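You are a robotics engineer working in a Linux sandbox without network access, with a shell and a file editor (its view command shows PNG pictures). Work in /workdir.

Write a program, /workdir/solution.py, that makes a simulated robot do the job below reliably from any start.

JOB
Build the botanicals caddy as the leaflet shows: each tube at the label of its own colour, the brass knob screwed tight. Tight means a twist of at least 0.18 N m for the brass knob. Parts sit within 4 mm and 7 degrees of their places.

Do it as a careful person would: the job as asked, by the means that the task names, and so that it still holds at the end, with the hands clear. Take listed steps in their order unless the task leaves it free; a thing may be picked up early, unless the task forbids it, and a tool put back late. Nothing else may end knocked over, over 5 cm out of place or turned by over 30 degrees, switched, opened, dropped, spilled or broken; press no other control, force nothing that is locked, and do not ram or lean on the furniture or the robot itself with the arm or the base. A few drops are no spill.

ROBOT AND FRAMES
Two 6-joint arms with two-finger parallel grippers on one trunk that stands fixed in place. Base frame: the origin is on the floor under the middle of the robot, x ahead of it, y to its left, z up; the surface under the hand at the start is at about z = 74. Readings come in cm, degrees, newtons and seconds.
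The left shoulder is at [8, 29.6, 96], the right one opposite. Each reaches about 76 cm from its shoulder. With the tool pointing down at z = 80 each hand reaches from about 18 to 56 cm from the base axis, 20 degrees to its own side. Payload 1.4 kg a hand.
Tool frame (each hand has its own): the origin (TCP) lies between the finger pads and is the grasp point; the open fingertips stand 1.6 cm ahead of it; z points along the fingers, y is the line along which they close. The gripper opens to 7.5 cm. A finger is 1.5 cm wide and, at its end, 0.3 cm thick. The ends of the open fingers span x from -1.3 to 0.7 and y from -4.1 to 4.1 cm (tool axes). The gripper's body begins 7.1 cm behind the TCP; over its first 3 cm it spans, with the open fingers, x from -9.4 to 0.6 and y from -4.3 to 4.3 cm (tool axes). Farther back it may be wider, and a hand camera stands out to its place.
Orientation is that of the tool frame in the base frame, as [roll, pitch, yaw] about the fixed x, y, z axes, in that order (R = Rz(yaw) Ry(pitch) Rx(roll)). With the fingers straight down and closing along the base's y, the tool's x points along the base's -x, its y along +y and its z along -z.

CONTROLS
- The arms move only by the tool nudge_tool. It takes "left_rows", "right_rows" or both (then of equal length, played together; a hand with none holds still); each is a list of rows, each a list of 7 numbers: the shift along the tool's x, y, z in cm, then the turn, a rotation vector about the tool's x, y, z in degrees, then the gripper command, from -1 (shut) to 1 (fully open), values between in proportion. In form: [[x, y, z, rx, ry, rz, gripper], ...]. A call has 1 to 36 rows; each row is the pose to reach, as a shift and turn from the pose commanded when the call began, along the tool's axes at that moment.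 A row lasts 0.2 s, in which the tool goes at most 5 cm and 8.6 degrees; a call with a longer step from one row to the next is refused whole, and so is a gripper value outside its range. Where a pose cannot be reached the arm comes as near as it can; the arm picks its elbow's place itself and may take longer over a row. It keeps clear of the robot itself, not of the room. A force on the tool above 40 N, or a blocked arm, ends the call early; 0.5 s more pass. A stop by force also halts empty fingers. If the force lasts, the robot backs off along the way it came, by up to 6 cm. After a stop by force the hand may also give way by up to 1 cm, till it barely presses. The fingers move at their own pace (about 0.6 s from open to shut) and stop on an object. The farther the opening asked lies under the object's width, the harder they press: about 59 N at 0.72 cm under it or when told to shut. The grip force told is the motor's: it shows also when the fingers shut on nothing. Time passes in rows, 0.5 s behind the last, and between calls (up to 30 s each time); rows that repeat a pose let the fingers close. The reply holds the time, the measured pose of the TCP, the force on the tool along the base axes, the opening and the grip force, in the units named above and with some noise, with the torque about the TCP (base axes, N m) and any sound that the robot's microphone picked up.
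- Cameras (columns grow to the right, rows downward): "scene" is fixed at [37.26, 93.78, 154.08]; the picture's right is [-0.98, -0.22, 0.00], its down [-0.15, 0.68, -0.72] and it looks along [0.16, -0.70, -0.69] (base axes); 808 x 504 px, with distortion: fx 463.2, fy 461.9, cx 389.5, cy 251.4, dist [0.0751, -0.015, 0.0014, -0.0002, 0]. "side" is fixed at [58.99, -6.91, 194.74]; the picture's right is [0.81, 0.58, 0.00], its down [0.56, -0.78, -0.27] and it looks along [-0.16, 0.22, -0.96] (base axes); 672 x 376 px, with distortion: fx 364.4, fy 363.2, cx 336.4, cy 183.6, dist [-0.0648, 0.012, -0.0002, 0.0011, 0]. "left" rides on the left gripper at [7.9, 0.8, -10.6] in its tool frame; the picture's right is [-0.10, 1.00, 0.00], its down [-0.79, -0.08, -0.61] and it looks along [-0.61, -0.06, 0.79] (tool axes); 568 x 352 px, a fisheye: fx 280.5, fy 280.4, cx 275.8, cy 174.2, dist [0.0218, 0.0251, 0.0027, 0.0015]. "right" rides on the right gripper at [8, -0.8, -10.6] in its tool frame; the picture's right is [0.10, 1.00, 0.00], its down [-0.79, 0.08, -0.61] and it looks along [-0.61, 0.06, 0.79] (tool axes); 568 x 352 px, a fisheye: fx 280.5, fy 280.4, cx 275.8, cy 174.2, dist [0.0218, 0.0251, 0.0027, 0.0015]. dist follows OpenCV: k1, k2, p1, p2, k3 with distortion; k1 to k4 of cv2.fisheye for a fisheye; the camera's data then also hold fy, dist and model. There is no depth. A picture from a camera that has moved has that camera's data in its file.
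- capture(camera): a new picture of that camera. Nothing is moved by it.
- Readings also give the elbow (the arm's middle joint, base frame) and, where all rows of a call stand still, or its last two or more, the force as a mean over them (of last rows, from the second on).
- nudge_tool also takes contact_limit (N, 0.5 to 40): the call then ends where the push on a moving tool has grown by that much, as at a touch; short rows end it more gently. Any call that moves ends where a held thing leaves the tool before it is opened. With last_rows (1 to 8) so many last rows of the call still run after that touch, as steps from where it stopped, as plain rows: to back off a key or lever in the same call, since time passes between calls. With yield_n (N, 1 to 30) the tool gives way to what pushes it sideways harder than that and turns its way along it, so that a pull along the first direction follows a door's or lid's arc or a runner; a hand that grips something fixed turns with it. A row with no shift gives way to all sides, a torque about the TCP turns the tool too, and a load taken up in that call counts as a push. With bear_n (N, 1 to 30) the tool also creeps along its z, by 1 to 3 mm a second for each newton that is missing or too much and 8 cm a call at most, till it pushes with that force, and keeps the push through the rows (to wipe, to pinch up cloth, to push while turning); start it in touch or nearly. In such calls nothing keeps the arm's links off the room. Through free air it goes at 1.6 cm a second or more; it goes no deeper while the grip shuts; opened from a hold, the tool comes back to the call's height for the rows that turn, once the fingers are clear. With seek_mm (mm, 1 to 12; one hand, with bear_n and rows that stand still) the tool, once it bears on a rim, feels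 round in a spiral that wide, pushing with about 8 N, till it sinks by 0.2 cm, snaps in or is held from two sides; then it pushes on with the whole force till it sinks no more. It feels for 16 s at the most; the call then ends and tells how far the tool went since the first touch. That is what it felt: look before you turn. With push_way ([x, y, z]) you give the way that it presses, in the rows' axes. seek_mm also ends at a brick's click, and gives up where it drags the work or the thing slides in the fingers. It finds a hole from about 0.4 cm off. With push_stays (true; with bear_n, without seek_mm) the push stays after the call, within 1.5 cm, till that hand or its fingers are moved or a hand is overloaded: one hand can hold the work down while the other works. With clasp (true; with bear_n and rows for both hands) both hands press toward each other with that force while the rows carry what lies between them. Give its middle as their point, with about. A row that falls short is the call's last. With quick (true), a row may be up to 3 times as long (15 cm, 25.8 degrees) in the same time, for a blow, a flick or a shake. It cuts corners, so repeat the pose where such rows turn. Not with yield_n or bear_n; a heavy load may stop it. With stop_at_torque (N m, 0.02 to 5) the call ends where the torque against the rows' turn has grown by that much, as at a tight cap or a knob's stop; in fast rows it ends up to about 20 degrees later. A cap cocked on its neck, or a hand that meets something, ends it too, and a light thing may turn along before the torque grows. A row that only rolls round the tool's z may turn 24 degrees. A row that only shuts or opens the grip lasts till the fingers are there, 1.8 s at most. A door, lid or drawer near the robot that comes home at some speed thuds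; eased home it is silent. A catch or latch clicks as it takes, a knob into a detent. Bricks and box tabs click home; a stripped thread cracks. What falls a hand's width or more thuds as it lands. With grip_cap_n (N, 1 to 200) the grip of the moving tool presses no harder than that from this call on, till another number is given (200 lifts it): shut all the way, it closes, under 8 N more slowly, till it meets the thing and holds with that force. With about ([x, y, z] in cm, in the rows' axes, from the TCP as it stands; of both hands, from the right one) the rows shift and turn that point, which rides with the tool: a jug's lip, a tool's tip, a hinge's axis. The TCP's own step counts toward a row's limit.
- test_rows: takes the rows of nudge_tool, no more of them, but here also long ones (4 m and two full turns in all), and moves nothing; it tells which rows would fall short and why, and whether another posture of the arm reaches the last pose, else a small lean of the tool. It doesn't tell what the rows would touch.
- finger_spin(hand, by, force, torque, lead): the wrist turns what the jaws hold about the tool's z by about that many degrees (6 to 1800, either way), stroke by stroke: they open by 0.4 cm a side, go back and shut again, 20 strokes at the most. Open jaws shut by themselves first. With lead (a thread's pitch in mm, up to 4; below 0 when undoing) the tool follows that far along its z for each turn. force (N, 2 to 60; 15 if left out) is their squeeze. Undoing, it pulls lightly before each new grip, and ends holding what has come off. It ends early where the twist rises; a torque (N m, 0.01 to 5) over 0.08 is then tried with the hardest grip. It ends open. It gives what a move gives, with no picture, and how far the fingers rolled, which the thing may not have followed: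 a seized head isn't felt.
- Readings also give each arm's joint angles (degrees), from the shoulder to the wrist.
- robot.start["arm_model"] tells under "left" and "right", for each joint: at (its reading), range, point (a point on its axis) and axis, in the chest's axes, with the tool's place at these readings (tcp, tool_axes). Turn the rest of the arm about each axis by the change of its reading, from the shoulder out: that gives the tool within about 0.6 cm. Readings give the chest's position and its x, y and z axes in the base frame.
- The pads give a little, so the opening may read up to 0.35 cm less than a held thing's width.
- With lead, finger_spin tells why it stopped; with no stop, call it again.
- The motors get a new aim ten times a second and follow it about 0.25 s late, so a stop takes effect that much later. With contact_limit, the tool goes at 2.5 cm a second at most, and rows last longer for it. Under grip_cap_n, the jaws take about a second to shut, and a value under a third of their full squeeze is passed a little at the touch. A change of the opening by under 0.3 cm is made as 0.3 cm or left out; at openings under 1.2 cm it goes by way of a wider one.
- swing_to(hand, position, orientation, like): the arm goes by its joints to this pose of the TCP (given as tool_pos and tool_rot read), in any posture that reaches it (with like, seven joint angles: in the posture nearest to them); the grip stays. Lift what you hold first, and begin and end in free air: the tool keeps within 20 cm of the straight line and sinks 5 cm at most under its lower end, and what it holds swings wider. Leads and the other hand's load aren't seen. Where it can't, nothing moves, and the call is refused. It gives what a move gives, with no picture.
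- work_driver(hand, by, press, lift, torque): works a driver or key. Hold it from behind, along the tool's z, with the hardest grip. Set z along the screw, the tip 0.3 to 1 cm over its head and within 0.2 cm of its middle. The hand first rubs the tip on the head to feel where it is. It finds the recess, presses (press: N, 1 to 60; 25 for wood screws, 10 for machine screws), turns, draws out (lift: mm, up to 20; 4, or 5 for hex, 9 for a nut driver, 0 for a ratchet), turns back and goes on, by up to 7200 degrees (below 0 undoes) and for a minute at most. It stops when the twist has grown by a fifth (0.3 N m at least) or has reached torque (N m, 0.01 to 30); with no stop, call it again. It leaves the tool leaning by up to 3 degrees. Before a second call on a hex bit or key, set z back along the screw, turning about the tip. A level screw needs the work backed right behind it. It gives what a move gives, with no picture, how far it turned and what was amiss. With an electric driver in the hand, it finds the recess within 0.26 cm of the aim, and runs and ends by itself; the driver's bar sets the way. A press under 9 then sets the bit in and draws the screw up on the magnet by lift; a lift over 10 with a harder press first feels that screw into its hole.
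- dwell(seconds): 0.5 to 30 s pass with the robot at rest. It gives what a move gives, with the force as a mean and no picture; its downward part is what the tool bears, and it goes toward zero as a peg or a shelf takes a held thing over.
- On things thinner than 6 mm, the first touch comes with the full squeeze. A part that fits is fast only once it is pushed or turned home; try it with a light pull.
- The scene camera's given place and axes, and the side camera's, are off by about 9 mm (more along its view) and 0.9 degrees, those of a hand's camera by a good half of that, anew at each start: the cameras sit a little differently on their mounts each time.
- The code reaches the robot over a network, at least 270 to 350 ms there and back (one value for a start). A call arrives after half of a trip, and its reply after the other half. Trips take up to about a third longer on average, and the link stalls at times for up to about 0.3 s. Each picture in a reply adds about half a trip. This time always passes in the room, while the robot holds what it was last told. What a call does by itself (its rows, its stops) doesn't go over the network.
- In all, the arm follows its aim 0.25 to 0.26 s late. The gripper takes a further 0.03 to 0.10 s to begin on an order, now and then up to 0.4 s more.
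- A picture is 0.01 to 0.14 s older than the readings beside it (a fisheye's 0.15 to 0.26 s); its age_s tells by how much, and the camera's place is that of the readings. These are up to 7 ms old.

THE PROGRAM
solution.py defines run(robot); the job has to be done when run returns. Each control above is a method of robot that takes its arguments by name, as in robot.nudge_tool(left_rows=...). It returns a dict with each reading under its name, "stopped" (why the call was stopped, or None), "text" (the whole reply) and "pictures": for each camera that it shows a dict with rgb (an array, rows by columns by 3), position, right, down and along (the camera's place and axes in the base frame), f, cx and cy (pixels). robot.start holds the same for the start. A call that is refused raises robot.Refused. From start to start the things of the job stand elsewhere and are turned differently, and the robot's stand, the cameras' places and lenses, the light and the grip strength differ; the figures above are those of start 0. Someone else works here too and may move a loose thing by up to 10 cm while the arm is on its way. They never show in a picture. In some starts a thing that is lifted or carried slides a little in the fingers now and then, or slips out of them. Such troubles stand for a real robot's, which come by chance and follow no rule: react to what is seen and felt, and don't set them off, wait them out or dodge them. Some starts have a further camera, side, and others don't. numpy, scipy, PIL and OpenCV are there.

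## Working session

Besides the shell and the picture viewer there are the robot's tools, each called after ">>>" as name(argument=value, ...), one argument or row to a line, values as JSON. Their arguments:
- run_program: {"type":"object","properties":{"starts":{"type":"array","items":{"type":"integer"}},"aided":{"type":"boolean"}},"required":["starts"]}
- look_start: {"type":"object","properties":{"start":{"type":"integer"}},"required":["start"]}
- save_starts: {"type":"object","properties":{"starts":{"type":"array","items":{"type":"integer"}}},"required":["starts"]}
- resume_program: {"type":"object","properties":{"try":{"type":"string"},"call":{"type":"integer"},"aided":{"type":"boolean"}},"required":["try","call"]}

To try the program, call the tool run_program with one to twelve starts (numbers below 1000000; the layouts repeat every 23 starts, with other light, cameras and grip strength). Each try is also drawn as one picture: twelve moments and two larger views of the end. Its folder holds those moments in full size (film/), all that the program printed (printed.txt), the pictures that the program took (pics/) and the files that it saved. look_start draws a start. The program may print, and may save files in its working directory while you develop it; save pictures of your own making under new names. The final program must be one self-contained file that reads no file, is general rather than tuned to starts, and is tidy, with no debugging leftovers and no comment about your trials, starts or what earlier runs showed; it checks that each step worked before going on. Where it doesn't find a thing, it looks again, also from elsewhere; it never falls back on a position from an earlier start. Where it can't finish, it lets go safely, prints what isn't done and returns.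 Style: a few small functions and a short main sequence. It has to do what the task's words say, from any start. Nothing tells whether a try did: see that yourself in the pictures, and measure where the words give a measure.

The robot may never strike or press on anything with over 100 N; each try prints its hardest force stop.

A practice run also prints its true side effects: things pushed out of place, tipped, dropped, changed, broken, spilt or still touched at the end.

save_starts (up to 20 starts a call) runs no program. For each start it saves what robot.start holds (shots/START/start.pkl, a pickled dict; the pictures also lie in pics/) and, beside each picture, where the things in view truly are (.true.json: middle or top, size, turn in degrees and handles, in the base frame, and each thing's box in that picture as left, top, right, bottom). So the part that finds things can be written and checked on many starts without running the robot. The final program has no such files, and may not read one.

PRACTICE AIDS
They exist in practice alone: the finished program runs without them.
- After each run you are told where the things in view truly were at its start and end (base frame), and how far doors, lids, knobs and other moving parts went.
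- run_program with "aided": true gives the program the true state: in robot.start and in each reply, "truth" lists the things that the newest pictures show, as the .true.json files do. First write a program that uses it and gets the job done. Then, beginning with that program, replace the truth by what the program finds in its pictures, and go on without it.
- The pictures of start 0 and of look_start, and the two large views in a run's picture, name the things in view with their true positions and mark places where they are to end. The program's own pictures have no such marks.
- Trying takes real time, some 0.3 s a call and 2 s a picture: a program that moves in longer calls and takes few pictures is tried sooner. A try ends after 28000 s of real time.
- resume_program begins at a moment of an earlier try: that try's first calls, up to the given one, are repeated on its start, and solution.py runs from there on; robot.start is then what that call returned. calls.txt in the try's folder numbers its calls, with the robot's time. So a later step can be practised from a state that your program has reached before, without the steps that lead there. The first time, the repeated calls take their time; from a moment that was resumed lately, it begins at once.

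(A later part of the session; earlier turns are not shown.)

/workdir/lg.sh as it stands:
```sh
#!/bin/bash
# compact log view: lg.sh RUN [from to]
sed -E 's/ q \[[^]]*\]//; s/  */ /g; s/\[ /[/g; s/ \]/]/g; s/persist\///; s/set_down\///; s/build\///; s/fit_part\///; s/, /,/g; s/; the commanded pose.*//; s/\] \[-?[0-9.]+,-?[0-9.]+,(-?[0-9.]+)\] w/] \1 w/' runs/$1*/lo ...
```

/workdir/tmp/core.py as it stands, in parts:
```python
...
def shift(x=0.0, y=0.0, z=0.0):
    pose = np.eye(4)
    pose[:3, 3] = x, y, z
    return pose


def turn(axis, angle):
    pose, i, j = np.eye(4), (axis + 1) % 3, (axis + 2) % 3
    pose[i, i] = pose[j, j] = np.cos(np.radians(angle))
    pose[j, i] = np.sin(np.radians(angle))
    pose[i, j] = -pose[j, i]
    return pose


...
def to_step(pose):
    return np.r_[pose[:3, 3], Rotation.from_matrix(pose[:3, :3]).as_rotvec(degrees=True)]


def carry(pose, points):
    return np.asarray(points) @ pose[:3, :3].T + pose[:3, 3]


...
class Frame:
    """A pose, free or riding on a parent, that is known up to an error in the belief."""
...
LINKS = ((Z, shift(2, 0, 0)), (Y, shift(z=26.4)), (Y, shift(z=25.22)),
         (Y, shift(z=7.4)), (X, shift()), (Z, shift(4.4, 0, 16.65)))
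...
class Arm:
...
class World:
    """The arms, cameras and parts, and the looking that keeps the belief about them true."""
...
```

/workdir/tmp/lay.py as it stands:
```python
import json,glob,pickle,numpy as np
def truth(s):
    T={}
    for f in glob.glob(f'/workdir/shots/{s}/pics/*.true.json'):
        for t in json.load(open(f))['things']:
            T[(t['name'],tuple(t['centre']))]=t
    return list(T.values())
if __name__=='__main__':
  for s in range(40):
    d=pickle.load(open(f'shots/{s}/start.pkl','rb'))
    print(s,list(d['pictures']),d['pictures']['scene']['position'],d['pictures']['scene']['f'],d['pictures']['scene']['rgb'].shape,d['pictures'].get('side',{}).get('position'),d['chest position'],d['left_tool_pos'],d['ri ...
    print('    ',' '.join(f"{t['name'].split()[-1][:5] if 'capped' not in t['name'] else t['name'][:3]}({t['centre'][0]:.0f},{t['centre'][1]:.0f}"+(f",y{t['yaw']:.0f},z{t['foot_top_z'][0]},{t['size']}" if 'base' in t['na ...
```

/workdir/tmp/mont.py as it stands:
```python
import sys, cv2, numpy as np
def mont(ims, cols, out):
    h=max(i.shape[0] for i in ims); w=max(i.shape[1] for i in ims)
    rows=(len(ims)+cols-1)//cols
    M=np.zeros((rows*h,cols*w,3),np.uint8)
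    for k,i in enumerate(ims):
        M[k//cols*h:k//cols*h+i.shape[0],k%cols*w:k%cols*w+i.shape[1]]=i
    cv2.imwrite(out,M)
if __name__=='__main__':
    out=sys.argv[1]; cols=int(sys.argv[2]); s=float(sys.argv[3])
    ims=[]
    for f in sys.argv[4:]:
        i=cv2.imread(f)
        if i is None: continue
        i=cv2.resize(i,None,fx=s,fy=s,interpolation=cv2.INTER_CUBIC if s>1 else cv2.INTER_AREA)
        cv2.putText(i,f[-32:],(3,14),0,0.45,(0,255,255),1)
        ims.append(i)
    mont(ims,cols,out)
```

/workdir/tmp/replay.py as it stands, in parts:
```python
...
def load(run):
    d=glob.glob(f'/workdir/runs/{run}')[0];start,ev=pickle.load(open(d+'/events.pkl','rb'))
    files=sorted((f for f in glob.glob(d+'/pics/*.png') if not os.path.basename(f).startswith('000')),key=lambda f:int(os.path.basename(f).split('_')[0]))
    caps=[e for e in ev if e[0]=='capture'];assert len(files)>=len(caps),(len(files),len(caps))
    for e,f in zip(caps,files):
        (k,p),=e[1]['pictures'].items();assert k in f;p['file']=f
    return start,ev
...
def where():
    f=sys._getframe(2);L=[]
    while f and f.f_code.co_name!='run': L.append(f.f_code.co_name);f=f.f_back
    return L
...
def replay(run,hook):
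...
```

```bash
cd /workdir/tmp; cat > m2.py <<'E'
"""marginal likelihood of error models"""
from off import *
from scipy.optimize import minimize
from scipy.linalg import block_diag
D=pickle.load(open('meas.pkl','rb'))
def chain(side,q):
    P=[shift(6,30 if side=='left' else -30,95.98)]
    for (ax,l),a in zip(LINKS,q): P.append(P[-1]@turn(ax,a)@l)
    return P
def twist(F,cam):
    """6x6: a small step of frame F (own axes) -> step of camera (own axes)"""
    R=inv(cam)@F;A=np.zeros((6,6));A[:3,:3]=A[3:,3:]=R[:3,:3]
    for k in range(3): A[:3,3+k]=np.radians(np.cross(R[:3,3],R[:3,k]))
    return A
def prep(M):
    Y=[];G={};W=[];JJ=[]
    for m in M:
        P=chain(m['side'],m['q']);cam=P[-1]@m['mount'];Y.append(to_step(inv(cam)@m['T']@m['rel']))
        Tw=[twist(p,cam) for p in P];J=np.array([Tw[i][:,3+LINKS[i][0]] for i in range(6)]).T;JJ.append(J)
        q=np.radians(m['q']);q0=np.radians([0,40,90,20,0,0])
        tip=np.array([np.cross(P[-1][:3,3]-p[:3,3],(0,0,-.01))@p[:3,ax] for p,(ax,_) in zip(P,LINKS)])
        mass={None:0,'guide plate':.07,'sleeve':.012,'knob':.15}.get(m['load'],.03)
        tau=np.array([(np.cross(P[-1][:3,3]-p[:3,3],m['F'])*.01+m['M'])@p[:3,ax] for p,(ax,_) in zip(P,LINKS)])
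        g=dict(mount=np.eye(6),sh_xy=Tw[0][:,:2],sh_z=Tw[0][:,2:3],sh_tilt=Tw[0][:,3:5],linkt=np.hstack([t[:,:3] for t in Tw[1:6]]),linkr=np.hstack([t[:,3:] for t in Tw[1:6]]),
               focal=np.eye(6)[:,2:3]*norm(m['rel'][:3,3])/100,load=J*tip*mass,tau=J*tau)
        for nm,sl in (('a',slice(0,1)),('b',slice(1,3)),('c',slice(3,6))):
            g['off'+nm]=J[:,sl];g['gain'+nm]=(J*(q-q0))[:,sl];g['play'+nm]=(J*m['way'])[:,sl]
            g['ecc'+nm]=np.c_[(J*np.sin(q))[:,sl],(J*np.cos(q))[:,sl]]
            g['ecc2'+nm]=np.c_[(J*np.sin(2*q))[:,sl],(J*np.cos(2*q))[:,sl]]
            if nm!='a': g['sag'+nm]=(J*(m['lev']-(0,.35,.2,0,0,0)))[:,sl]
        g['sign']=(J*np.tanh(m['lev']/.01))[:,3:]
        g['offsag']=np.array([Tw[i][:,3:]@(P[i][:3,:3].T@np.cross(carry(P[-1],(-3,0,-10))-P[i][:3,3],(0,0,-.01))) for i in range(6)]).T
        for k,v in g.items(): G.setdefault(k,[]).append(v)
        e,U=np.linalg.eigh(m['H']);W.append((U*np.sqrt(e.clip(0))).T)
    W=block_diag(*W);K={k:(lambda A:A@A.T)(W@np.vstack(v)) for k,v in G.items()};n=len(M)
    for nm,sl in (('a',slice(0,1)),('b',slice(1,3)),('c',slice(3,6))):
        K['jit'+nm]=W@block_diag(*[J[:,sl]@J[:,sl].T for J in JJ])@W.T
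    A=np.vstack([twist(m['T'],m['T']@m['rel'])*(.04,.04,.02,0,0,.3) for m in M])
    same=np.array([[a['part']==b['part'] and norm(a['T'][:,3]-b['T'][:,3])<.05 for a in M] for b in M])
    K['truth']=W@(A@A.T*np.kron(same,np.ones((6,6))))@W.T;K['noise']=np.eye(6*n)
    return W@np.concatenate(Y),K,{k:W@np.vstack(v) for k,v in G.items()},M
S=[prep([m for m in M if m['side']==s]) for M in D.values() for s in ('left','right')]
def nll(x,keys):
    f=0;g=np.zeros(len(keys))
    for y,K,*_ in S:
        C=sum(np.exp(2*a)*K[k] for a,k in zip(x,keys));Ci=inv(C);al=Ci@y;f+=.5*y@al+.5*np.linalg.slogdet(C)[1]
        B=Ci-np.outer(al,al);g+=[np.exp(2*a)*(B*K[k]).sum() for a,k in zip(x,keys)]
    return f,g
def go(keys):
    r=minimize(nll,np.full(len(keys),-1.),args=(keys,),jac=True,method='L-BFGS-B',bounds=[(-6,3)]*len(keys),options=dict(maxiter=80))
    print('nll %.1f'%r.fun,' '.join('%s=%.2f'%(k,np.exp(a)) for k,a in zip(keys,r.x)));return dict(zip(keys,np.exp(r.x)))
if __name__=='__main__':
    base=['mount','truth','noise']+[k+n for k in('off','gain','play','jit') for n in 'abc']+['sagb','sagc']
    go(base);h=go(list(S[0][1]))
    for y,K,G,M in S:
        al=np.linalg.solve(sum(h[k]**2*K[k] for k in h),y)
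        print(M[0]['side'][0],' '.join('%s%s'%(k,h[k]**2*G[k].T@al) for k in ('sh_xy','sh_z','sh_tilt','focal','playa','sagb','sagc','offsag')))
E
export OMP_NUM_THREADS=1; time python3 m2.py
```

```text
nll 2748.9 mount=0.34 truth=2.98 noise=1.80 offa=0.67 offb=1.25 offc=2.08 gaina=0.55 gainb=0.38 gainc=0.23 playa=0.15 playb=0.02 playc=0.07 jita=0.02 jitb=0.03 jitc=0.11 sagb=0.85 sagc=4.15
nll 2569.5 mount=0.36 sh_xy=0.59 sh_z=0.08 sh_tilt=0.41 linkt=0.09 linkr=0.00 focal=0.32 load=0.43 tau=0.00 offa=0.40 gaina=0.01 playa=0.14 ecca=0.13 ecc2a=0.03 offb=0.06 gainb=0.01 playb=0.02 eccb=0.01 ecc2b=0.00 sagb=0.06 offc=2.07 gainc=0.00 playc=0.05 eccc=0.00 ecc2c=0.00 sagc=1.92 sign=0.01 offsag=0.50 jita=0.00 jitb=0.02 jitc=0.11 truth=0.74 noise=1.75
l sh_xy[-0.8  -0.77] sh_z[-0.] sh_tilt[-0.01 -0.27] focal[-0.05] playa[-0.17] sagb[ 0. -0.] sagc[-0.34  0.02  0.01] offsag[ 0.39  0.38 -0.18 -0.02  0.01  0.01]
r sh_xy[-0.6   0.07] sh_z[0.02] sh_tilt[ 0.08 -0.25] focal[-0.18] playa[-0.11] sagb[0. 0.] sagc[-0.19  0.25  0.01] offsag[0.17 0.17 0.04 0.01 0.02 0.02]
l sh_xy[-0.04 -0.44] sh_z[-0.02] sh_tilt[ 0.19 -0.66] focal[-0.09] playa[-0.17] sagb[ 0. -0.] sagc[1.46 0.12 0.02] offsag[0.55 0.52 0.1  0.1  0.05 0.05]
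r sh_xy[ 0.06 -0.58] sh_z[0.04] sh_tilt[-0.65 -0.28] focal[-0.36] playa[-0.12] sagb[ 0. -0.] sagc[1.01 0.59 0.02] offsag[ 0.17  0.19 -0.02  0.13  0.08  0.08]
l sh_xy[1.02 0.25] sh_z[-0.06] sh_tilt[-0.05 -0.51] focal[0.1] playa[-0.14] sagb[-0.  0.] sagc[ 1.98 -0.19  0.01] offsag[ 0.35  0.32 -0.1   0.12  0.03  0.03]
r sh_xy[0.36 0.14] sh_z[-0.] sh_tilt[-0.23 -0.49] focal[-0.2] playa[-0.1] sagb[0. 0.] sagc[ 0.28 -0.22  0.04] offsag[ 0.41  0.38  0.12 -0.02 -0.03 -0.03]
l sh_xy[0.39 0.13] sh_z[-0.01] sh_tilt[ 0.4  -0.41] focal[-0.16] playa[-0.15] sagb[ 0. -0.] sagc[0.46 0.18 0.03] offsag[ 0.5   0.47 -0.09  0.04  0.01  0.01]
r sh_xy[ 1.08 -0.09] sh_z[-0.02] sh_tilt[-0.29 -0.32] focal[0.03] playa[-0.14] sagb[0. 0.] sagc[ 1.36 -0.47 -0.  ] offsag[ 0.28  0.26  0.06  0.06 -0.   -0.  ]
l sh_xy[-0.76  0.09] sh_z[0.01] sh_tilt[ 0.22 -0.14] focal[0.22] playa[-0.16] sagb[0. 0.] sagc[ 1.18 -0.34  0.  ] offsag[0.16 0.16 0.15 0.05 0.   0.  ]
r sh_xy[0.47 0.15] sh_z[-0.] sh_tilt[-0.18  0.01] focal[0.06] playa[-0.16] sagb[0. 0.] sagc[-0.22 -0.02  0.01] offsag[ 0.16  0.15 -0.04 -0.01 -0.   -0.  ]
l sh_xy[-0.95 -0.39] sh_z[-0.02] sh_tilt[ 0.22 -0.7 ] focal[-0.] playa[-0.08] sagb[0. 0.] sagc[ 1.09  0.11 -0.  ] offsag[0.32 0.32 0.28 0.09 0.04 0.04]
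r sh_xy[-1.07 -0.46] sh_z[0.01] sh_tilt[-0.   -0.71] focal[-0.1] playa[-0.1] sagb[0.01 0.  ] sagc[0.27 0.37 0.03] offsag[ 0.46  0.46 -0.12  0.06  0.05  0.05]
real	0m3.245s
user	0m2.992s
sys	0m0.160s
```

```bash
cd /workdir/tmp; cat > m3.py <<'E'
from m2 import *
base=['mount','truth','noise','sh_xy','offa','offb','offc','playa','playb','playc','jita','jitb','jitc','sagb','sagc']
go(base)
for ex in (['gainb','gainc','gaina'],['linkt'],['focal'],['sh_tilt'],['sh_z'],['load'],['linkt','focal'],['linkt','focal','sh_tilt']): print(ex,end=' ');h=go(base+ex)
for y,K,G,M in S:
    al=np.linalg.solve(sum(h[k]**2*K[k] for k in h),y)
    print(M[0]['side'][0],' '.join('%s%s'%(k,(h[k]**2*G[k].T@al).round(1 if k!='linkt' else 2)) for k in ('offa','offb','offc','sagb','sagc','linkt')))
E
export OMP_NUM_THREADS=1; time python3 m3.py | sed -E 's/  +/ /g'
```

```text
nll 2631.0 mount=0.39 truth=1.77 noise=1.76 sh_xy=0.60 offa=0.40 offb=0.27 offc=2.08 playa=0.14 playb=0.02 playc=0.05 jita=0.02 jitb=0.04 jitc=0.11 sagb=0.84 sagc=0.44
['gainb', 'gainc', 'gaina'] nll 2630.1 mount=0.39 truth=1.38 noise=1.79 sh_xy=0.59 offa=0.42 offb=0.35 offc=2.07 playa=0.14 playb=0.02 playc=0.05 jita=0.02 jitb=0.04 jitc=0.11 sagb=0.64 sagc=2.18 gainb=0.13 gainc=0.00 gaina=0.13
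['linkt'] nll 2620.1 mount=0.37 truth=1.09 noise=1.78 sh_xy=0.60 offa=0.43 offb=0.00 offc=2.07 playa=0.14 playb=0.02 playc=0.05 jita=0.02 jitb=0.04 jitc=0.11 sagb=0.69 sagc=0.15 linkt=0.10
['focal'] nll 2630.1 mount=0.38 truth=1.68 noise=1.76 sh_xy=0.59 offa=0.40 offb=0.31 offc=2.07 playa=0.14 playb=0.02 playc=0.05 jita=0.02 jitb=0.04 jitc=0.11 sagb=0.83 sagc=0.44 focal=0.44
['sh_tilt'] nll 2576.4 mount=0.37 truth=1.05 noise=1.76 sh_xy=0.59 offa=0.42 offb=0.49 offc=2.07 playa=0.14 playb=0.02 playc=0.05 jita=0.01 jitb=0.03 jitc=0.10 sagb=0.87 sagc=2.71 sh_tilt=0.43
['sh_z'] nll 2630.8 mount=0.39 truth=1.75 noise=1.76 sh_xy=0.60 offa=0.39 offb=0.26 offc=2.08 playa=0.14 playb=0.02 playc=0.05 jita=0.02 jitb=0.04 jitc=0.11 sagb=0.81 sagc=0.44 sh_z=0.13
['load'] nll 2629.8 mount=0.39 truth=1.72 noise=1.77 sh_xy=0.60 offa=0.40 offb=0.29 offc=2.08 playa=0.14 playb=0.02 playc=0.06 jita=0.02 jitb=0.04 jitc=0.11 sagb=0.81 sagc=0.44 load=1.89
['linkt', 'focal'] nll 2619.7 mount=0.37 truth=1.04 noise=1.78 sh_xy=0.60 offa=0.43 offb=0.01 offc=2.08 playa=0.14 playb=0.02 playc=0.05 jita=0.02 jitb=0.04 jitc=0.11 sagb=0.68 sagc=0.27 linkt=0.10 focal=0.34
['linkt', 'focal', 'sh_tilt'] nll 2571.1 mount=0.36 truth=0.78 noise=1.75 sh_xy=0.59 offa=0.43 offb=0.40 offc=2.07 playa=0.14 playb=0.02 playc=0.05 jita=0.02 jitb=0.03 jitc=0.10 sagb=0.81 sagc=2.10 linkt=0.07 focal=0.35 sh_tilt=0.40
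l offa[0.] offb[ 0.3 -0.1] offc[-1.8 -1.3 4.4] sagb[ 0.8 -0.2] sagc[-0.3 0.1 0. ] linkt[-0.02 0.01 -0.01 0.03 0.01 -0.02 -0. 0.01 -0. -0.01 0.01 0.01 -0.01 -0.01 0.01]
r offa[0.3] offb[-0.1 0.1] offc[-2. 1.3 -0.3] sagb[0.7 0.1] sagc[-0.2 0.3 0. ] linkt[-0.04 0.01 0.01 -0.01 0.01 -0.01 0.01 0.01 -0.05 0.03 0.01 -0.03 0.03 0.02 -0. ]
l offa[-0.6] offb[0.3 0.5] offc[-1. -2.8 -1.4] sagb[ 1.1 -0.2] sagc[2. 0.3 0. ] linkt[-0.04 -0.02 -0.02 -0.01 -0.02 -0.01 0.04 -0.02 0.03 0.03 -0.02 -0.02 0.03 0.02 -0. ]
r offa[-0.7] offb[-0.1 0. ] offc[ 0.1 -3.6 2.4] sagb[ 0.7 -0.1] sagc[1.3 0.7 0. ] linkt[-0.02 -0.01 0.03 -0.01 -0.01 -0.02 0. -0.01 -0.04 0. -0.01 -0.04 0. 0.02 -0.02]
l offa[0.2] offb[ 0.7 -0.6] offc[2.6 1.3 1. ] sagb[0.1 0.5] sagc[ 2.3 -0.2 0. ] linkt[-0.03 0. -0.05 0.09 0. -0.19 -0.05 0. -0.04 -0.01 0. -0.02 -0.01 -0.04 -0.01]
r offa[-0.3] offb[0.5 0.2] offc[ 0.5 -0.8 -4.2] sagb[0.5 0. ] sagc[ 0.2 -0.3 0. ] linkt[-0.03 0.02 0. 0.02 0.02 -0.06 0.01 0.02 -0.04 -0.02 0.02 0.02 -0.02 0.01 0.02]
l offa[-0.2] offb[0.4 0.2] offc[ 0.6 0.1 -1.1] sagb[ 1. -0.5] sagc[0.6 0.1 0. ] linkt[-0.06 0.05 -0.01 0.01 0.05 -0.01 0.01 0.05 0.04 0.04 0.05 -0.03 0.04 -0.05 -0.04]
r offa[-0.3] offb[ 0.2 -0. ] offc[ 2.4 -1.7 -1.8] sagb[0.5 0.2] sagc[ 1.7 -0.5 -0. ] linkt[ 0.01 0.01 -0.02 0.01 0.01 -0.02 -0.01 0.01 0.02 0.03 0.01 -0.01 0.03 0.02 0. ]
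l offa[0.5] offb[0. 0.] offc[-2.3 2.1 0.6] sagb[0.4 0.4] sagc[ 1.3 -0.4 0. ] linkt[-0.01 0. 0. 0. 0. -0.04 0.01 0. -0.02 0. 0. -0.03 0. -0.03 -0. ]
r offa[0.1] offb[ 0. -0.1] offc[ 1. 0.4 -2.1] sagb[0.5 0. ] sagc[-0.2 -0. 0. ] linkt[ 0. 0.01 -0. 0. 0.01 0.01 -0.01 0.01 -0.02 0.01 0.01 0.01 0.01 0.02 0.02]
l offa[-0.4] offb[0. 0.5] offc[-2.7 -2.4 -2.5] sagb[0.8 0.1] sagc[ 1.3 0.1 -0. ] linkt[-0.04 0.01 -0.02 -0.03 0.01 -0.06 0.04 0.01 0.01 0.03 0.01 -0.02 0.03 -0.01 0. ]
r offa[-0.6] offb[ 0.2 -0.3] offc[-2.2 -2.1 2.6] sagb[1.2 0. ] sagc[0.4 0.5 0. ] linkt[-0. 0.01 -0. 0.04 0.01 -0.06 -0.01 0.01 -0.03 0.01 0.01 0.01 0.01 0.01 -0.01]
real	0m7.797s
user	0m7.421s
sys	0m0.376s
```

```bash
cd /workdir/tmp; cat > m4.py <<'E'
import m2
from m2 import *
S2=[]
for M in D.values():
    parts=[prep([m for m in M if m['side']==s]) for s in ('left','right')];MM=parts[0][3]+parts[1][3]
    K={k:block_diag(parts[0][1][k],parts[1][1][k]) for k in parts[0][1]};G={}
    W=block_diag(*[(lambda e,U:(U*np.sqrt(e.clip(0))).T)(*np.linalg.eigh(m['H'])) for m in MM])
    A=W@np.vstack([twist(shift(0,0,96),m['T']@m['rel']) for m in MM])
    for k,c in dict(rxy=[0,1],rz=[2],rroll=[3],rpitch=[4],ryaw=[5]).items(): K[k]=A[:,c]@A[:,c].T;G[k]=A[:,c]
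    B=np.vstack([twist(m['T'],m['T']@m['rel'])*(.04,.04,.02,0,0,.3) for m in MM])
    same=np.array([[a['part']==b['part'] and norm(a['T'][:,3]-b['T'][:,3])<.05 for a in MM] for b in MM])
    K['truth']=W@(B@B.T*np.kron(same,np.ones((6,6))))@W.T
    S2.append((np.r_[parts[0][0],parts[1][0]],K,G,MM))
m2.S[:]=S2
base=['mount','truth','noise','offa','offb','offc','playa','playb','playc','jita','jitb','jitc','sagb','sagc','rxy','ryaw']
go(base)
for ex in (['rz','rroll','rpitch'],['rz','rroll','rpitch','sh_xy'],['rz','rroll','rpitch','sh_xy','sh_tilt','sh_z','linkt']):
    print(ex,end=' ');h=go(base+ex)
for y,K,G,M in S2:
    al=np.linalg.solve(sum(h[k]**2*K[k] for k in h),y)
    print(' '.join('%s%s'%(k,(h[k]**2*G[k].T@al).round(2)) for k in G))
E
export OMP_NUM_THREADS=1; time python3 m4.py | sed -E 's/  +/ /g'; python3 - <<'E'
import pickle
for n in (49,56,57,62,68):
    s,ev=pickle.load(open(f'/workdir/runs/010_start{n}/events.pkl','rb'));r=[e for e in ev if e[0]=='send'][40][3][-1];print(s['chest position'],s['chest axes'],r.get('chest position'),r.get('chest axes'))
E
```

```text
nll 2636.4 mount=0.38 truth=2.02 noise=1.74 offa=0.62 offb=0.28 offc=2.06 playa=0.15 playb=0.02 playc=0.06 jita=0.01 jitb=0.03 jitc=0.12 sagb=0.78 sagc=0.02 rxy=0.51 ryaw=0.52
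['rz', 'rroll', 'rpitch'] nll 2582.7 mount=0.37 truth=1.30 noise=1.76 offa=0.57 offb=0.64 offc=2.08 playa=0.14 playb=0.01 playc=0.05 jita=0.02 jitb=0.03 jitc=0.10 sagb=0.86 sagc=0.53 rxy=0.50 ryaw=0.50 rz=0.25 rroll=0.00 rpitch=0.80
['rz', 'rroll', 'rpitch', 'sh_xy'] nll 2562.7 mount=0.38 truth=0.89 noise=1.79 offa=0.20 offb=0.70 offc=2.07 playa=0.14 playb=0.02 playc=0.05 jita=0.02 jitb=0.03 jitc=0.09 sagb=0.88 sagc=1.55 rxy=0.39 ryaw=0.37 rz=0.22 rroll=0.00 rpitch=0.84 sh_xy=0.38
['rz', 'rroll', 'rpitch', 'sh_xy', 'sh_tilt', 'sh_z', 'linkt'] nll 2554.1 mount=0.38 truth=0.73 noise=1.78 offa=0.21 offb=0.58 offc=2.07 playa=0.14 playb=0.02 playc=0.05 jita=0.03 jitb=0.03 jitc=0.09 sagb=0.88 sagc=1.59 rxy=0.40 ryaw=0.37 rz=0.00 rroll=0.00 rpitch=0.71 sh_xy=0.38 sh_tilt=0.17 sh_z=0.26 linkt=0.05
rxy[-0.48 -0.21] rz[-0.] rroll[0.] rpitch[-0.28] ryaw[0.14]
rxy[-0.22 -0.28] rz[0.] rroll[-0.] rpitch[-0.84] ryaw[-0.53]
rxy[0.41 0.13] rz[-0.] rroll[-0.] rpitch[-0.85] ryaw[-0.05]
rxy[0.5 0.17] rz[-0.] rroll[0.] rpitch[-0.67] ryaw[-0.13]
rxy[-0.14 0. ] rz[0.] rroll[0.] rpitch[-0.32] ryaw[0.34]
rxy[-0.61 -0.29] rz[-0.] rroll[0.] rpitch[-0.87] ryaw[-0.51]
[0.01, -0.02, 96.0] [[1.0, 0.0, 0.0], [0.0, 1.0, 0.0], [0.0, 0.0, 1.0]] [0.01, -0.02, 96.0] [[1.0, 0.0, 0.0], [0.0, 1.0, 0.0], [0.0, 0.0, 1.0]]
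[-0.01, 0.01, 96.0] [[1.0, 0.0, 0.0], [0.0, 1.0, 0.0], [0.0, 0.0, 1.0]] [-0.01, 0.01, 96.0] [[1.0, 0.0, 0.0], [0.0, 1.0, 0.0], [0.0, 0.0, 1.0]]
[-0.01, -0.0, 96.0] [[1.0, 0.0, 0.0], [0.0, 1.0, 0.0], [0.0, 0.0, 1.0]] [-0.01, -0.0, 96.0] [[1.0, 0.0, 0.0], [0.0, 1.0, 0.0], [0.0, 0.0, 1.0]]
[0.01, -0.01, 96.0] [[1.0, 0.0, 0.0], [0.0, 1.0, 0.0], [0.0, 0.0, 1.0]] [0.01, -0.01, 96.0] [[1.0, 0.0, 0.0], [0.0, 1.0, 0.0], [0.0, 0.0, 1.0]]
[-0.02, -0.01, 96.02] [[1.0, 0.0, 0.0], [0.0, 1.0, 0.0], [0.0, 0.0, 1.0]] [-0.02, -0.01, 96.02] [[1.0, 0.0, 0.0], [0.0, 1.0, 0.0], [0.0, 0.0, 1.0]]
real	0m9.181s
user	0m8.930s
sys	0m0.135s
```

```bash
cd /workdir/tmp; cat > mkops.py <<'E'
"""op logs from the old-code replay"""
from replay import *
import io,contextlib
from multiprocessing import Pool
def one(run):
    ops=[];st={}
    rd,fd,cp,put=Arm.read,World.find,World.capture,Frame.put
    def read(s,r):
        if s.joints is not None:
            wh=where()
            if 'grip' in wh and 'pick_up' in wh:
                f=sys._getframe()
                while f.f_code.co_name!='pick_up': f=f.f_back
                ops.append(('grab',s.side,f.f_locals['world'].parts.index(f.f_locals['part'])))
            ops.append(('read',s.side,{k:v for k,v in r.items() if k not in('text','truth')}))
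        rd(s,r)
    def capture(s,*names):
        V=cp(s,*names);st['w']=s;ops.append(('capture',[(k,dict(v.lens,rgb=None)) for k,v in zip(names,V)],s.robot.T,s.robot.n));return V
    def find(s,views,part): ops.append(('find',s.parts.index(part)));return fd(s,views,part)
    def put2(s,anchor,sigma=np.zeros(6),parent=None):
        if isinstance(s,Part) and parent is not None and parent is st['w'].base: ops.append(('seat',st['w'].parts.index(s),anchor))
        put(s,anchor,sigma,parent)
    Arm.read,World.find,World.capture,Frame.put=read,find,capture,put2
    with contextlib.redirect_stdout(io.StringIO()): t=replay(run,lambda t,w,views,part,ok,before,wh:ops.append(('track',w.parts.index(part),'/'.join(wh[::-1]))))
    Arm.read,World.find,World.capture,Frame.put=rd,fd,cp,put
    pickle.dump((t.start,ops),open(f'/workdir/runs/{run}/ops.pkl','wb'));return run,len(ops)
with Pool(2) as P: print(P.map(one,sys.argv[1:]))
E
export OMP_NUM_THREADS=1; time python3 mkops.py 010_start{49,56,57,60,62,68}; cd ..; ./lg.sh 010_start56 56 72;  ./lg.sh 010_start68 460 482
```

```text
[('010_start49', 506), ('010_start56', 599), ('010_start57', 506), ('010_start60', 651), ('010_start62', 532), ('010_start68', 690)]
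 56 136.9 track guide plate ok 0.83 0.83 at [52.02 21.93 75.24] tilt 0.0 | err [0.19 0.2 0.04] tt 0 yawerr -0.1
 57 139.7 l pick_up/move 7 [51.6 22.1 78.] miss [-0.03 -0.06 0.1] F [-2.4,0.3,2.2] 0.07 w 4.65
 58 139.7 track guide plate ok 0.76 0.77 at [52.04 21.92 75.24] tilt 0.0 | err [0.2 0.21 0.04] tt 0 yawerr -0.1
 59 142.3 l pick_up/move 6 [51.8 22.1 76.4] miss [0.23 0.08 0.04] F [-3.0,-0.2,2.8] -0.02 w 4.65
 60 143.5 l pick_up/trim 2 [51.7 22. 76.5] miss [0.18 -0. 0.18] F [-2.3,0.0,-0.4] 0.04 w 4.65
 61 144.7 l pick_up/trim 2 [51.5 22. 76.2] miss [-0.05 -0.19 -0.09] F [-2.8,1.2,0.5] 0.02 w 4.65
 62 145.9 l pick_up/grip 1 [51.5 22. 76.2] F [-2.0,0.4,0.9] 0.02 w 2.5
 63 148.5 l pick_up/move 9 [51.1 22.1 78.7] miss [-0.37 0.04 -0.46] F [-0.2,0.3,-3.2] -0.04 w 2.5
 64 150.4 TROUBLE the guide plate is not in the fingers
 64 150.4 l travel 25 [51.5 22. 89.3] miss [-11.55 24.92 -3.45] F [-0.7,0.3,-2.7] 0.0 w 0.0
 64 150.4 !! stopped in row 6 (left hand): the held thing left the tool
 65 151.6 l let_go/grip 1 [51.5 22.1 89.2] F [-0.5,-0.2,1.0] 0.01 w 3.5
 66 153.8 l let_go/move 7 [51.8 22. 92.8] miss [0.34 -0.05 0.58] F [0.3,0.2,-0.4] 0.0 w 3.5
 67 158.4 l survey/go_lookout/travel 19 [27.8 31.8 97.9] miss [0.1 -0.16 0.33] F [0.2,-1.2,-1.8] 0.0 w 3.5
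 68 163.6 r survey/go_lookout/travel 22 [27.9 -31.8 97.8] miss [0.09 0.16 0.25] F [1.8,0.6,1.1] 0.03 w 7.5
 72 163.6 track base ok 0.81 0.84 0.77 0.76 0.81 0.84 0.77 0.76 at [63.32 -3.48 81.1] tilt 0.0 | err [0.32 -0.08 -0.] tt 0 yawerr -0.4
 72 163.6 track guide plate LOST -0.01 -0.00 0.07 0.00 -0.00 -0.03 0.10 0.01 at [63.32 -3.48 81.4] tilt 0.0 | err [12. -25.4 6.2] tt 0 yawerr -24.9
 72 163.6 track blue tube ok 0.74 0.53 0.67 0.46 0.74 0.54 0.68 0.46 at [36.8 -22.27 79.85] tilt 0.4 | err [-0.12 0.22 0.05] tt 0
 72 163.6 track red tube ok 0.55 0.61 0.51 0.42 0.55 0.61 0.51 0.42 at [59.8 -23.97 79.81] tilt 0.3 | err [-0.12 0.22 0.01] tt 0
 72 163.6 track yellow tube ok 0.84 0.47 0.78 0.69 0.85 0.48 0.78 0.69 at [35.02 -16.88 79.88] tilt 0.3 | err [-0.11 0.31 0.08] tt 0
 72 163.6 track purple tube ok 0.58 0.51 0.45 0.39 0.58 0.51 0.45 0.39 at [62.9 -19.35 79.81] tilt 0.2 | err [-0.12 0.15 0.] tt 0
 72 163.6 track green tube ok - 0.57 0.63 0.43 - 0.59 0.63 0.43 at [33.24 -11.61 79.86] tilt 0.2 | err [-0.09 0.28 0.06] tt 0
 72 163.6 track pink tube ok 0.68 0.49 0.59 0.50 0.67 0.49 0.59 0.49 at [38.6 -27.6 79.85] tilt 0.6 | err [-0.12 0.2 0.05] tt 0
 72 163.6 track orange tube ok 0.56 0.57 0.55 0.44 0.56 0.56 0.55 0.44 at [56.72 -28.67 79.8] tilt 0.2 | err [-0.1 0.13 0.] tt 0
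 72 163.6 track sleeve ok 0.73 - 0.69 0.83 0.73 - 0.69 0.83 at [33.51 34.2 76.09] tilt 0.1 | err [0.19 0.29 -0.01] tt 0
 72 163.6 track knob ok 0.65 0.73 - 0.42 0.68 0.75 0.37 0.42 at [68.65 20.89 75.81] tilt 0.1 | err [0.13 0.17 0.02] tt 0
 72 163.6 find guide plate at [51.55 22.01 75.2] tilt 0.0 | err [0.24 0.1 0.01] tt 0 yawerr -0.2
 460 1041.9 l tighten/stroke/grip 1 [54.2 -4.5 89.5] F [-4.6,3.0,0.0] 0.04 w 4.99
 461 1048.2 l tighten/stroke/move 27 [53.2 -5.9 89.4] miss [0.08 0.04 -0.02] F [-6.1,8.9,-0.5] -0.06 w 4.99
 462 1050.0 l tighten/stroke/grip 1 [53.1 -5.8 89.5] F [0.2,0.5,1.2] -0.07 w 3.07
 463 1055.5 l tighten/stroke 23 [54.5 -4.6 89.4] miss [0.75 0.36 0.09] F [-5.6,1.9,-1.0] 0.29 w 3.1
 464 1057.2 l tighten/stroke/grip 1 [54.2 -4.8 89.6] F [-4.7,2.0,-0.1] 0.04 w 4.99
 465 1063.5 l tighten/stroke/move 27 [53.3 -5.6 89.4] miss [-0.02 -0.01 0.04] F [-4.5,7.7,-0.7] 0.0 w 4.99
 466 1065.3 l tighten/stroke/grip 1 [53.3 -5.8 89.4] F [0.3,0.3,0.7] -0.06 w 3.08
 467 1069.0 l tighten/stroke 23 [52.4 -5.7 89.7] miss [-1.18 -0.6 -0.39] F [0.0,-0.7,0.5] 0.03 w 0.0
 467 1069.0 !! stopped in row 12 (left hand): the held thing left the tool
 468 1070.5 l tighten/stroke/grip 1 [51.1 -7.3 89.8] F [-4.7,-1.0,0.9] 0.04 w 5.0
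 469 1074.4 l tighten/stroke/move 15 [53.1 -5.9 89.4] miss [-0.08 -0.12 0.09] F [-1.1,3.9,0.3] -0.06 w 5.04
 470 1075.7 l tighten/stroke/trim 2 [53.4 -5.9 89.8] miss [0.18 -0.21 0.12] F [-1.0,0.7,-0.2] -0.05 w 5.04
 471 1077.0 l tighten/stroke/trim 2 [53.2 -5.6 89.6] miss [-0.06 0.09 -0.05] F [-1.9,2.2,-0.7] -0.02 w 5.04
 472 1078.8 l tighten/stroke/grip 1 [53.2 -5.7 89.5] F [2.0,-3.3,2.2] -0.06 w 3.07
 473 1080.7 l tighten/stroke 23 [53.2 -5.7 89.5] miss [-0.15 -0.42 -0.66] F [-2.1,3.4,-1.4] -0.14 w 3.08
 473 1080.7 !! stopped in row 4 (left hand): the torque grew by the amount asked
 474 1081.9 l tighten/stroke/grip 1 [53.2 -5.7 89.6] F [-2.3,3.1,-1.6] -0.04 w 4.98
 475 1083.9 l tighten/stroke/move 5 [53.5 -5.2 89.4] miss [0.1 0.26 0.02] F [-4.6,7.4,-1.3] -0.04 w 4.98
 476 1085.2 l tighten/stroke/trim 2 [53.4 -5.5 89.2] miss [0.08 0.05 0.14] F [1.9,-1.3,1.4] -0.02 w 4.98
 477 1087.0 l tighten/stroke/grip 1 [53.4 -5.6 89.2] F [-2.7,4.5,0.0] -0.09 w 3.09
 478 1093.5 l tighten/stroke 23 [53.6 -2.5 88.3] miss [-0.2 2.45 -1.34] F [0.2,0.3,0.0] 0.01 w 0.0
 478 1093.5 !! stopped in row 21 (left hand): the held thing left the tool
 479 1094.8 l tighten/stroke/grip 1 [53.5 -2.6 88.3] F [0.5,-0.2,0.3] -0.03 w 5.05
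 480 1100.5 l tighten/stroke/move 23 [53.1 -5.8 89.3] miss [-0.16 -0.2 -0.04] F [-5.3,7.8,-0.2] -0.04 w 5.05
 481 1102.3 l tighten/stroke/grip 1 [53.1 -5.8 89.4] F [0.0,0.7,1.4] -0.09 w 3.07
 482 1105.9 l tighten/stroke 23 [51.9 -5.8 88.6] miss [-1.55 -0.71 -1.59] F [0.4,-0.3,-0.6] -0.02 w 0.0
 482 1105.9 !! stopped in row 10 (left hand): the held thing left the tool
real	3m7.108s
user	6m1.449s
sys	0m4.204s
```

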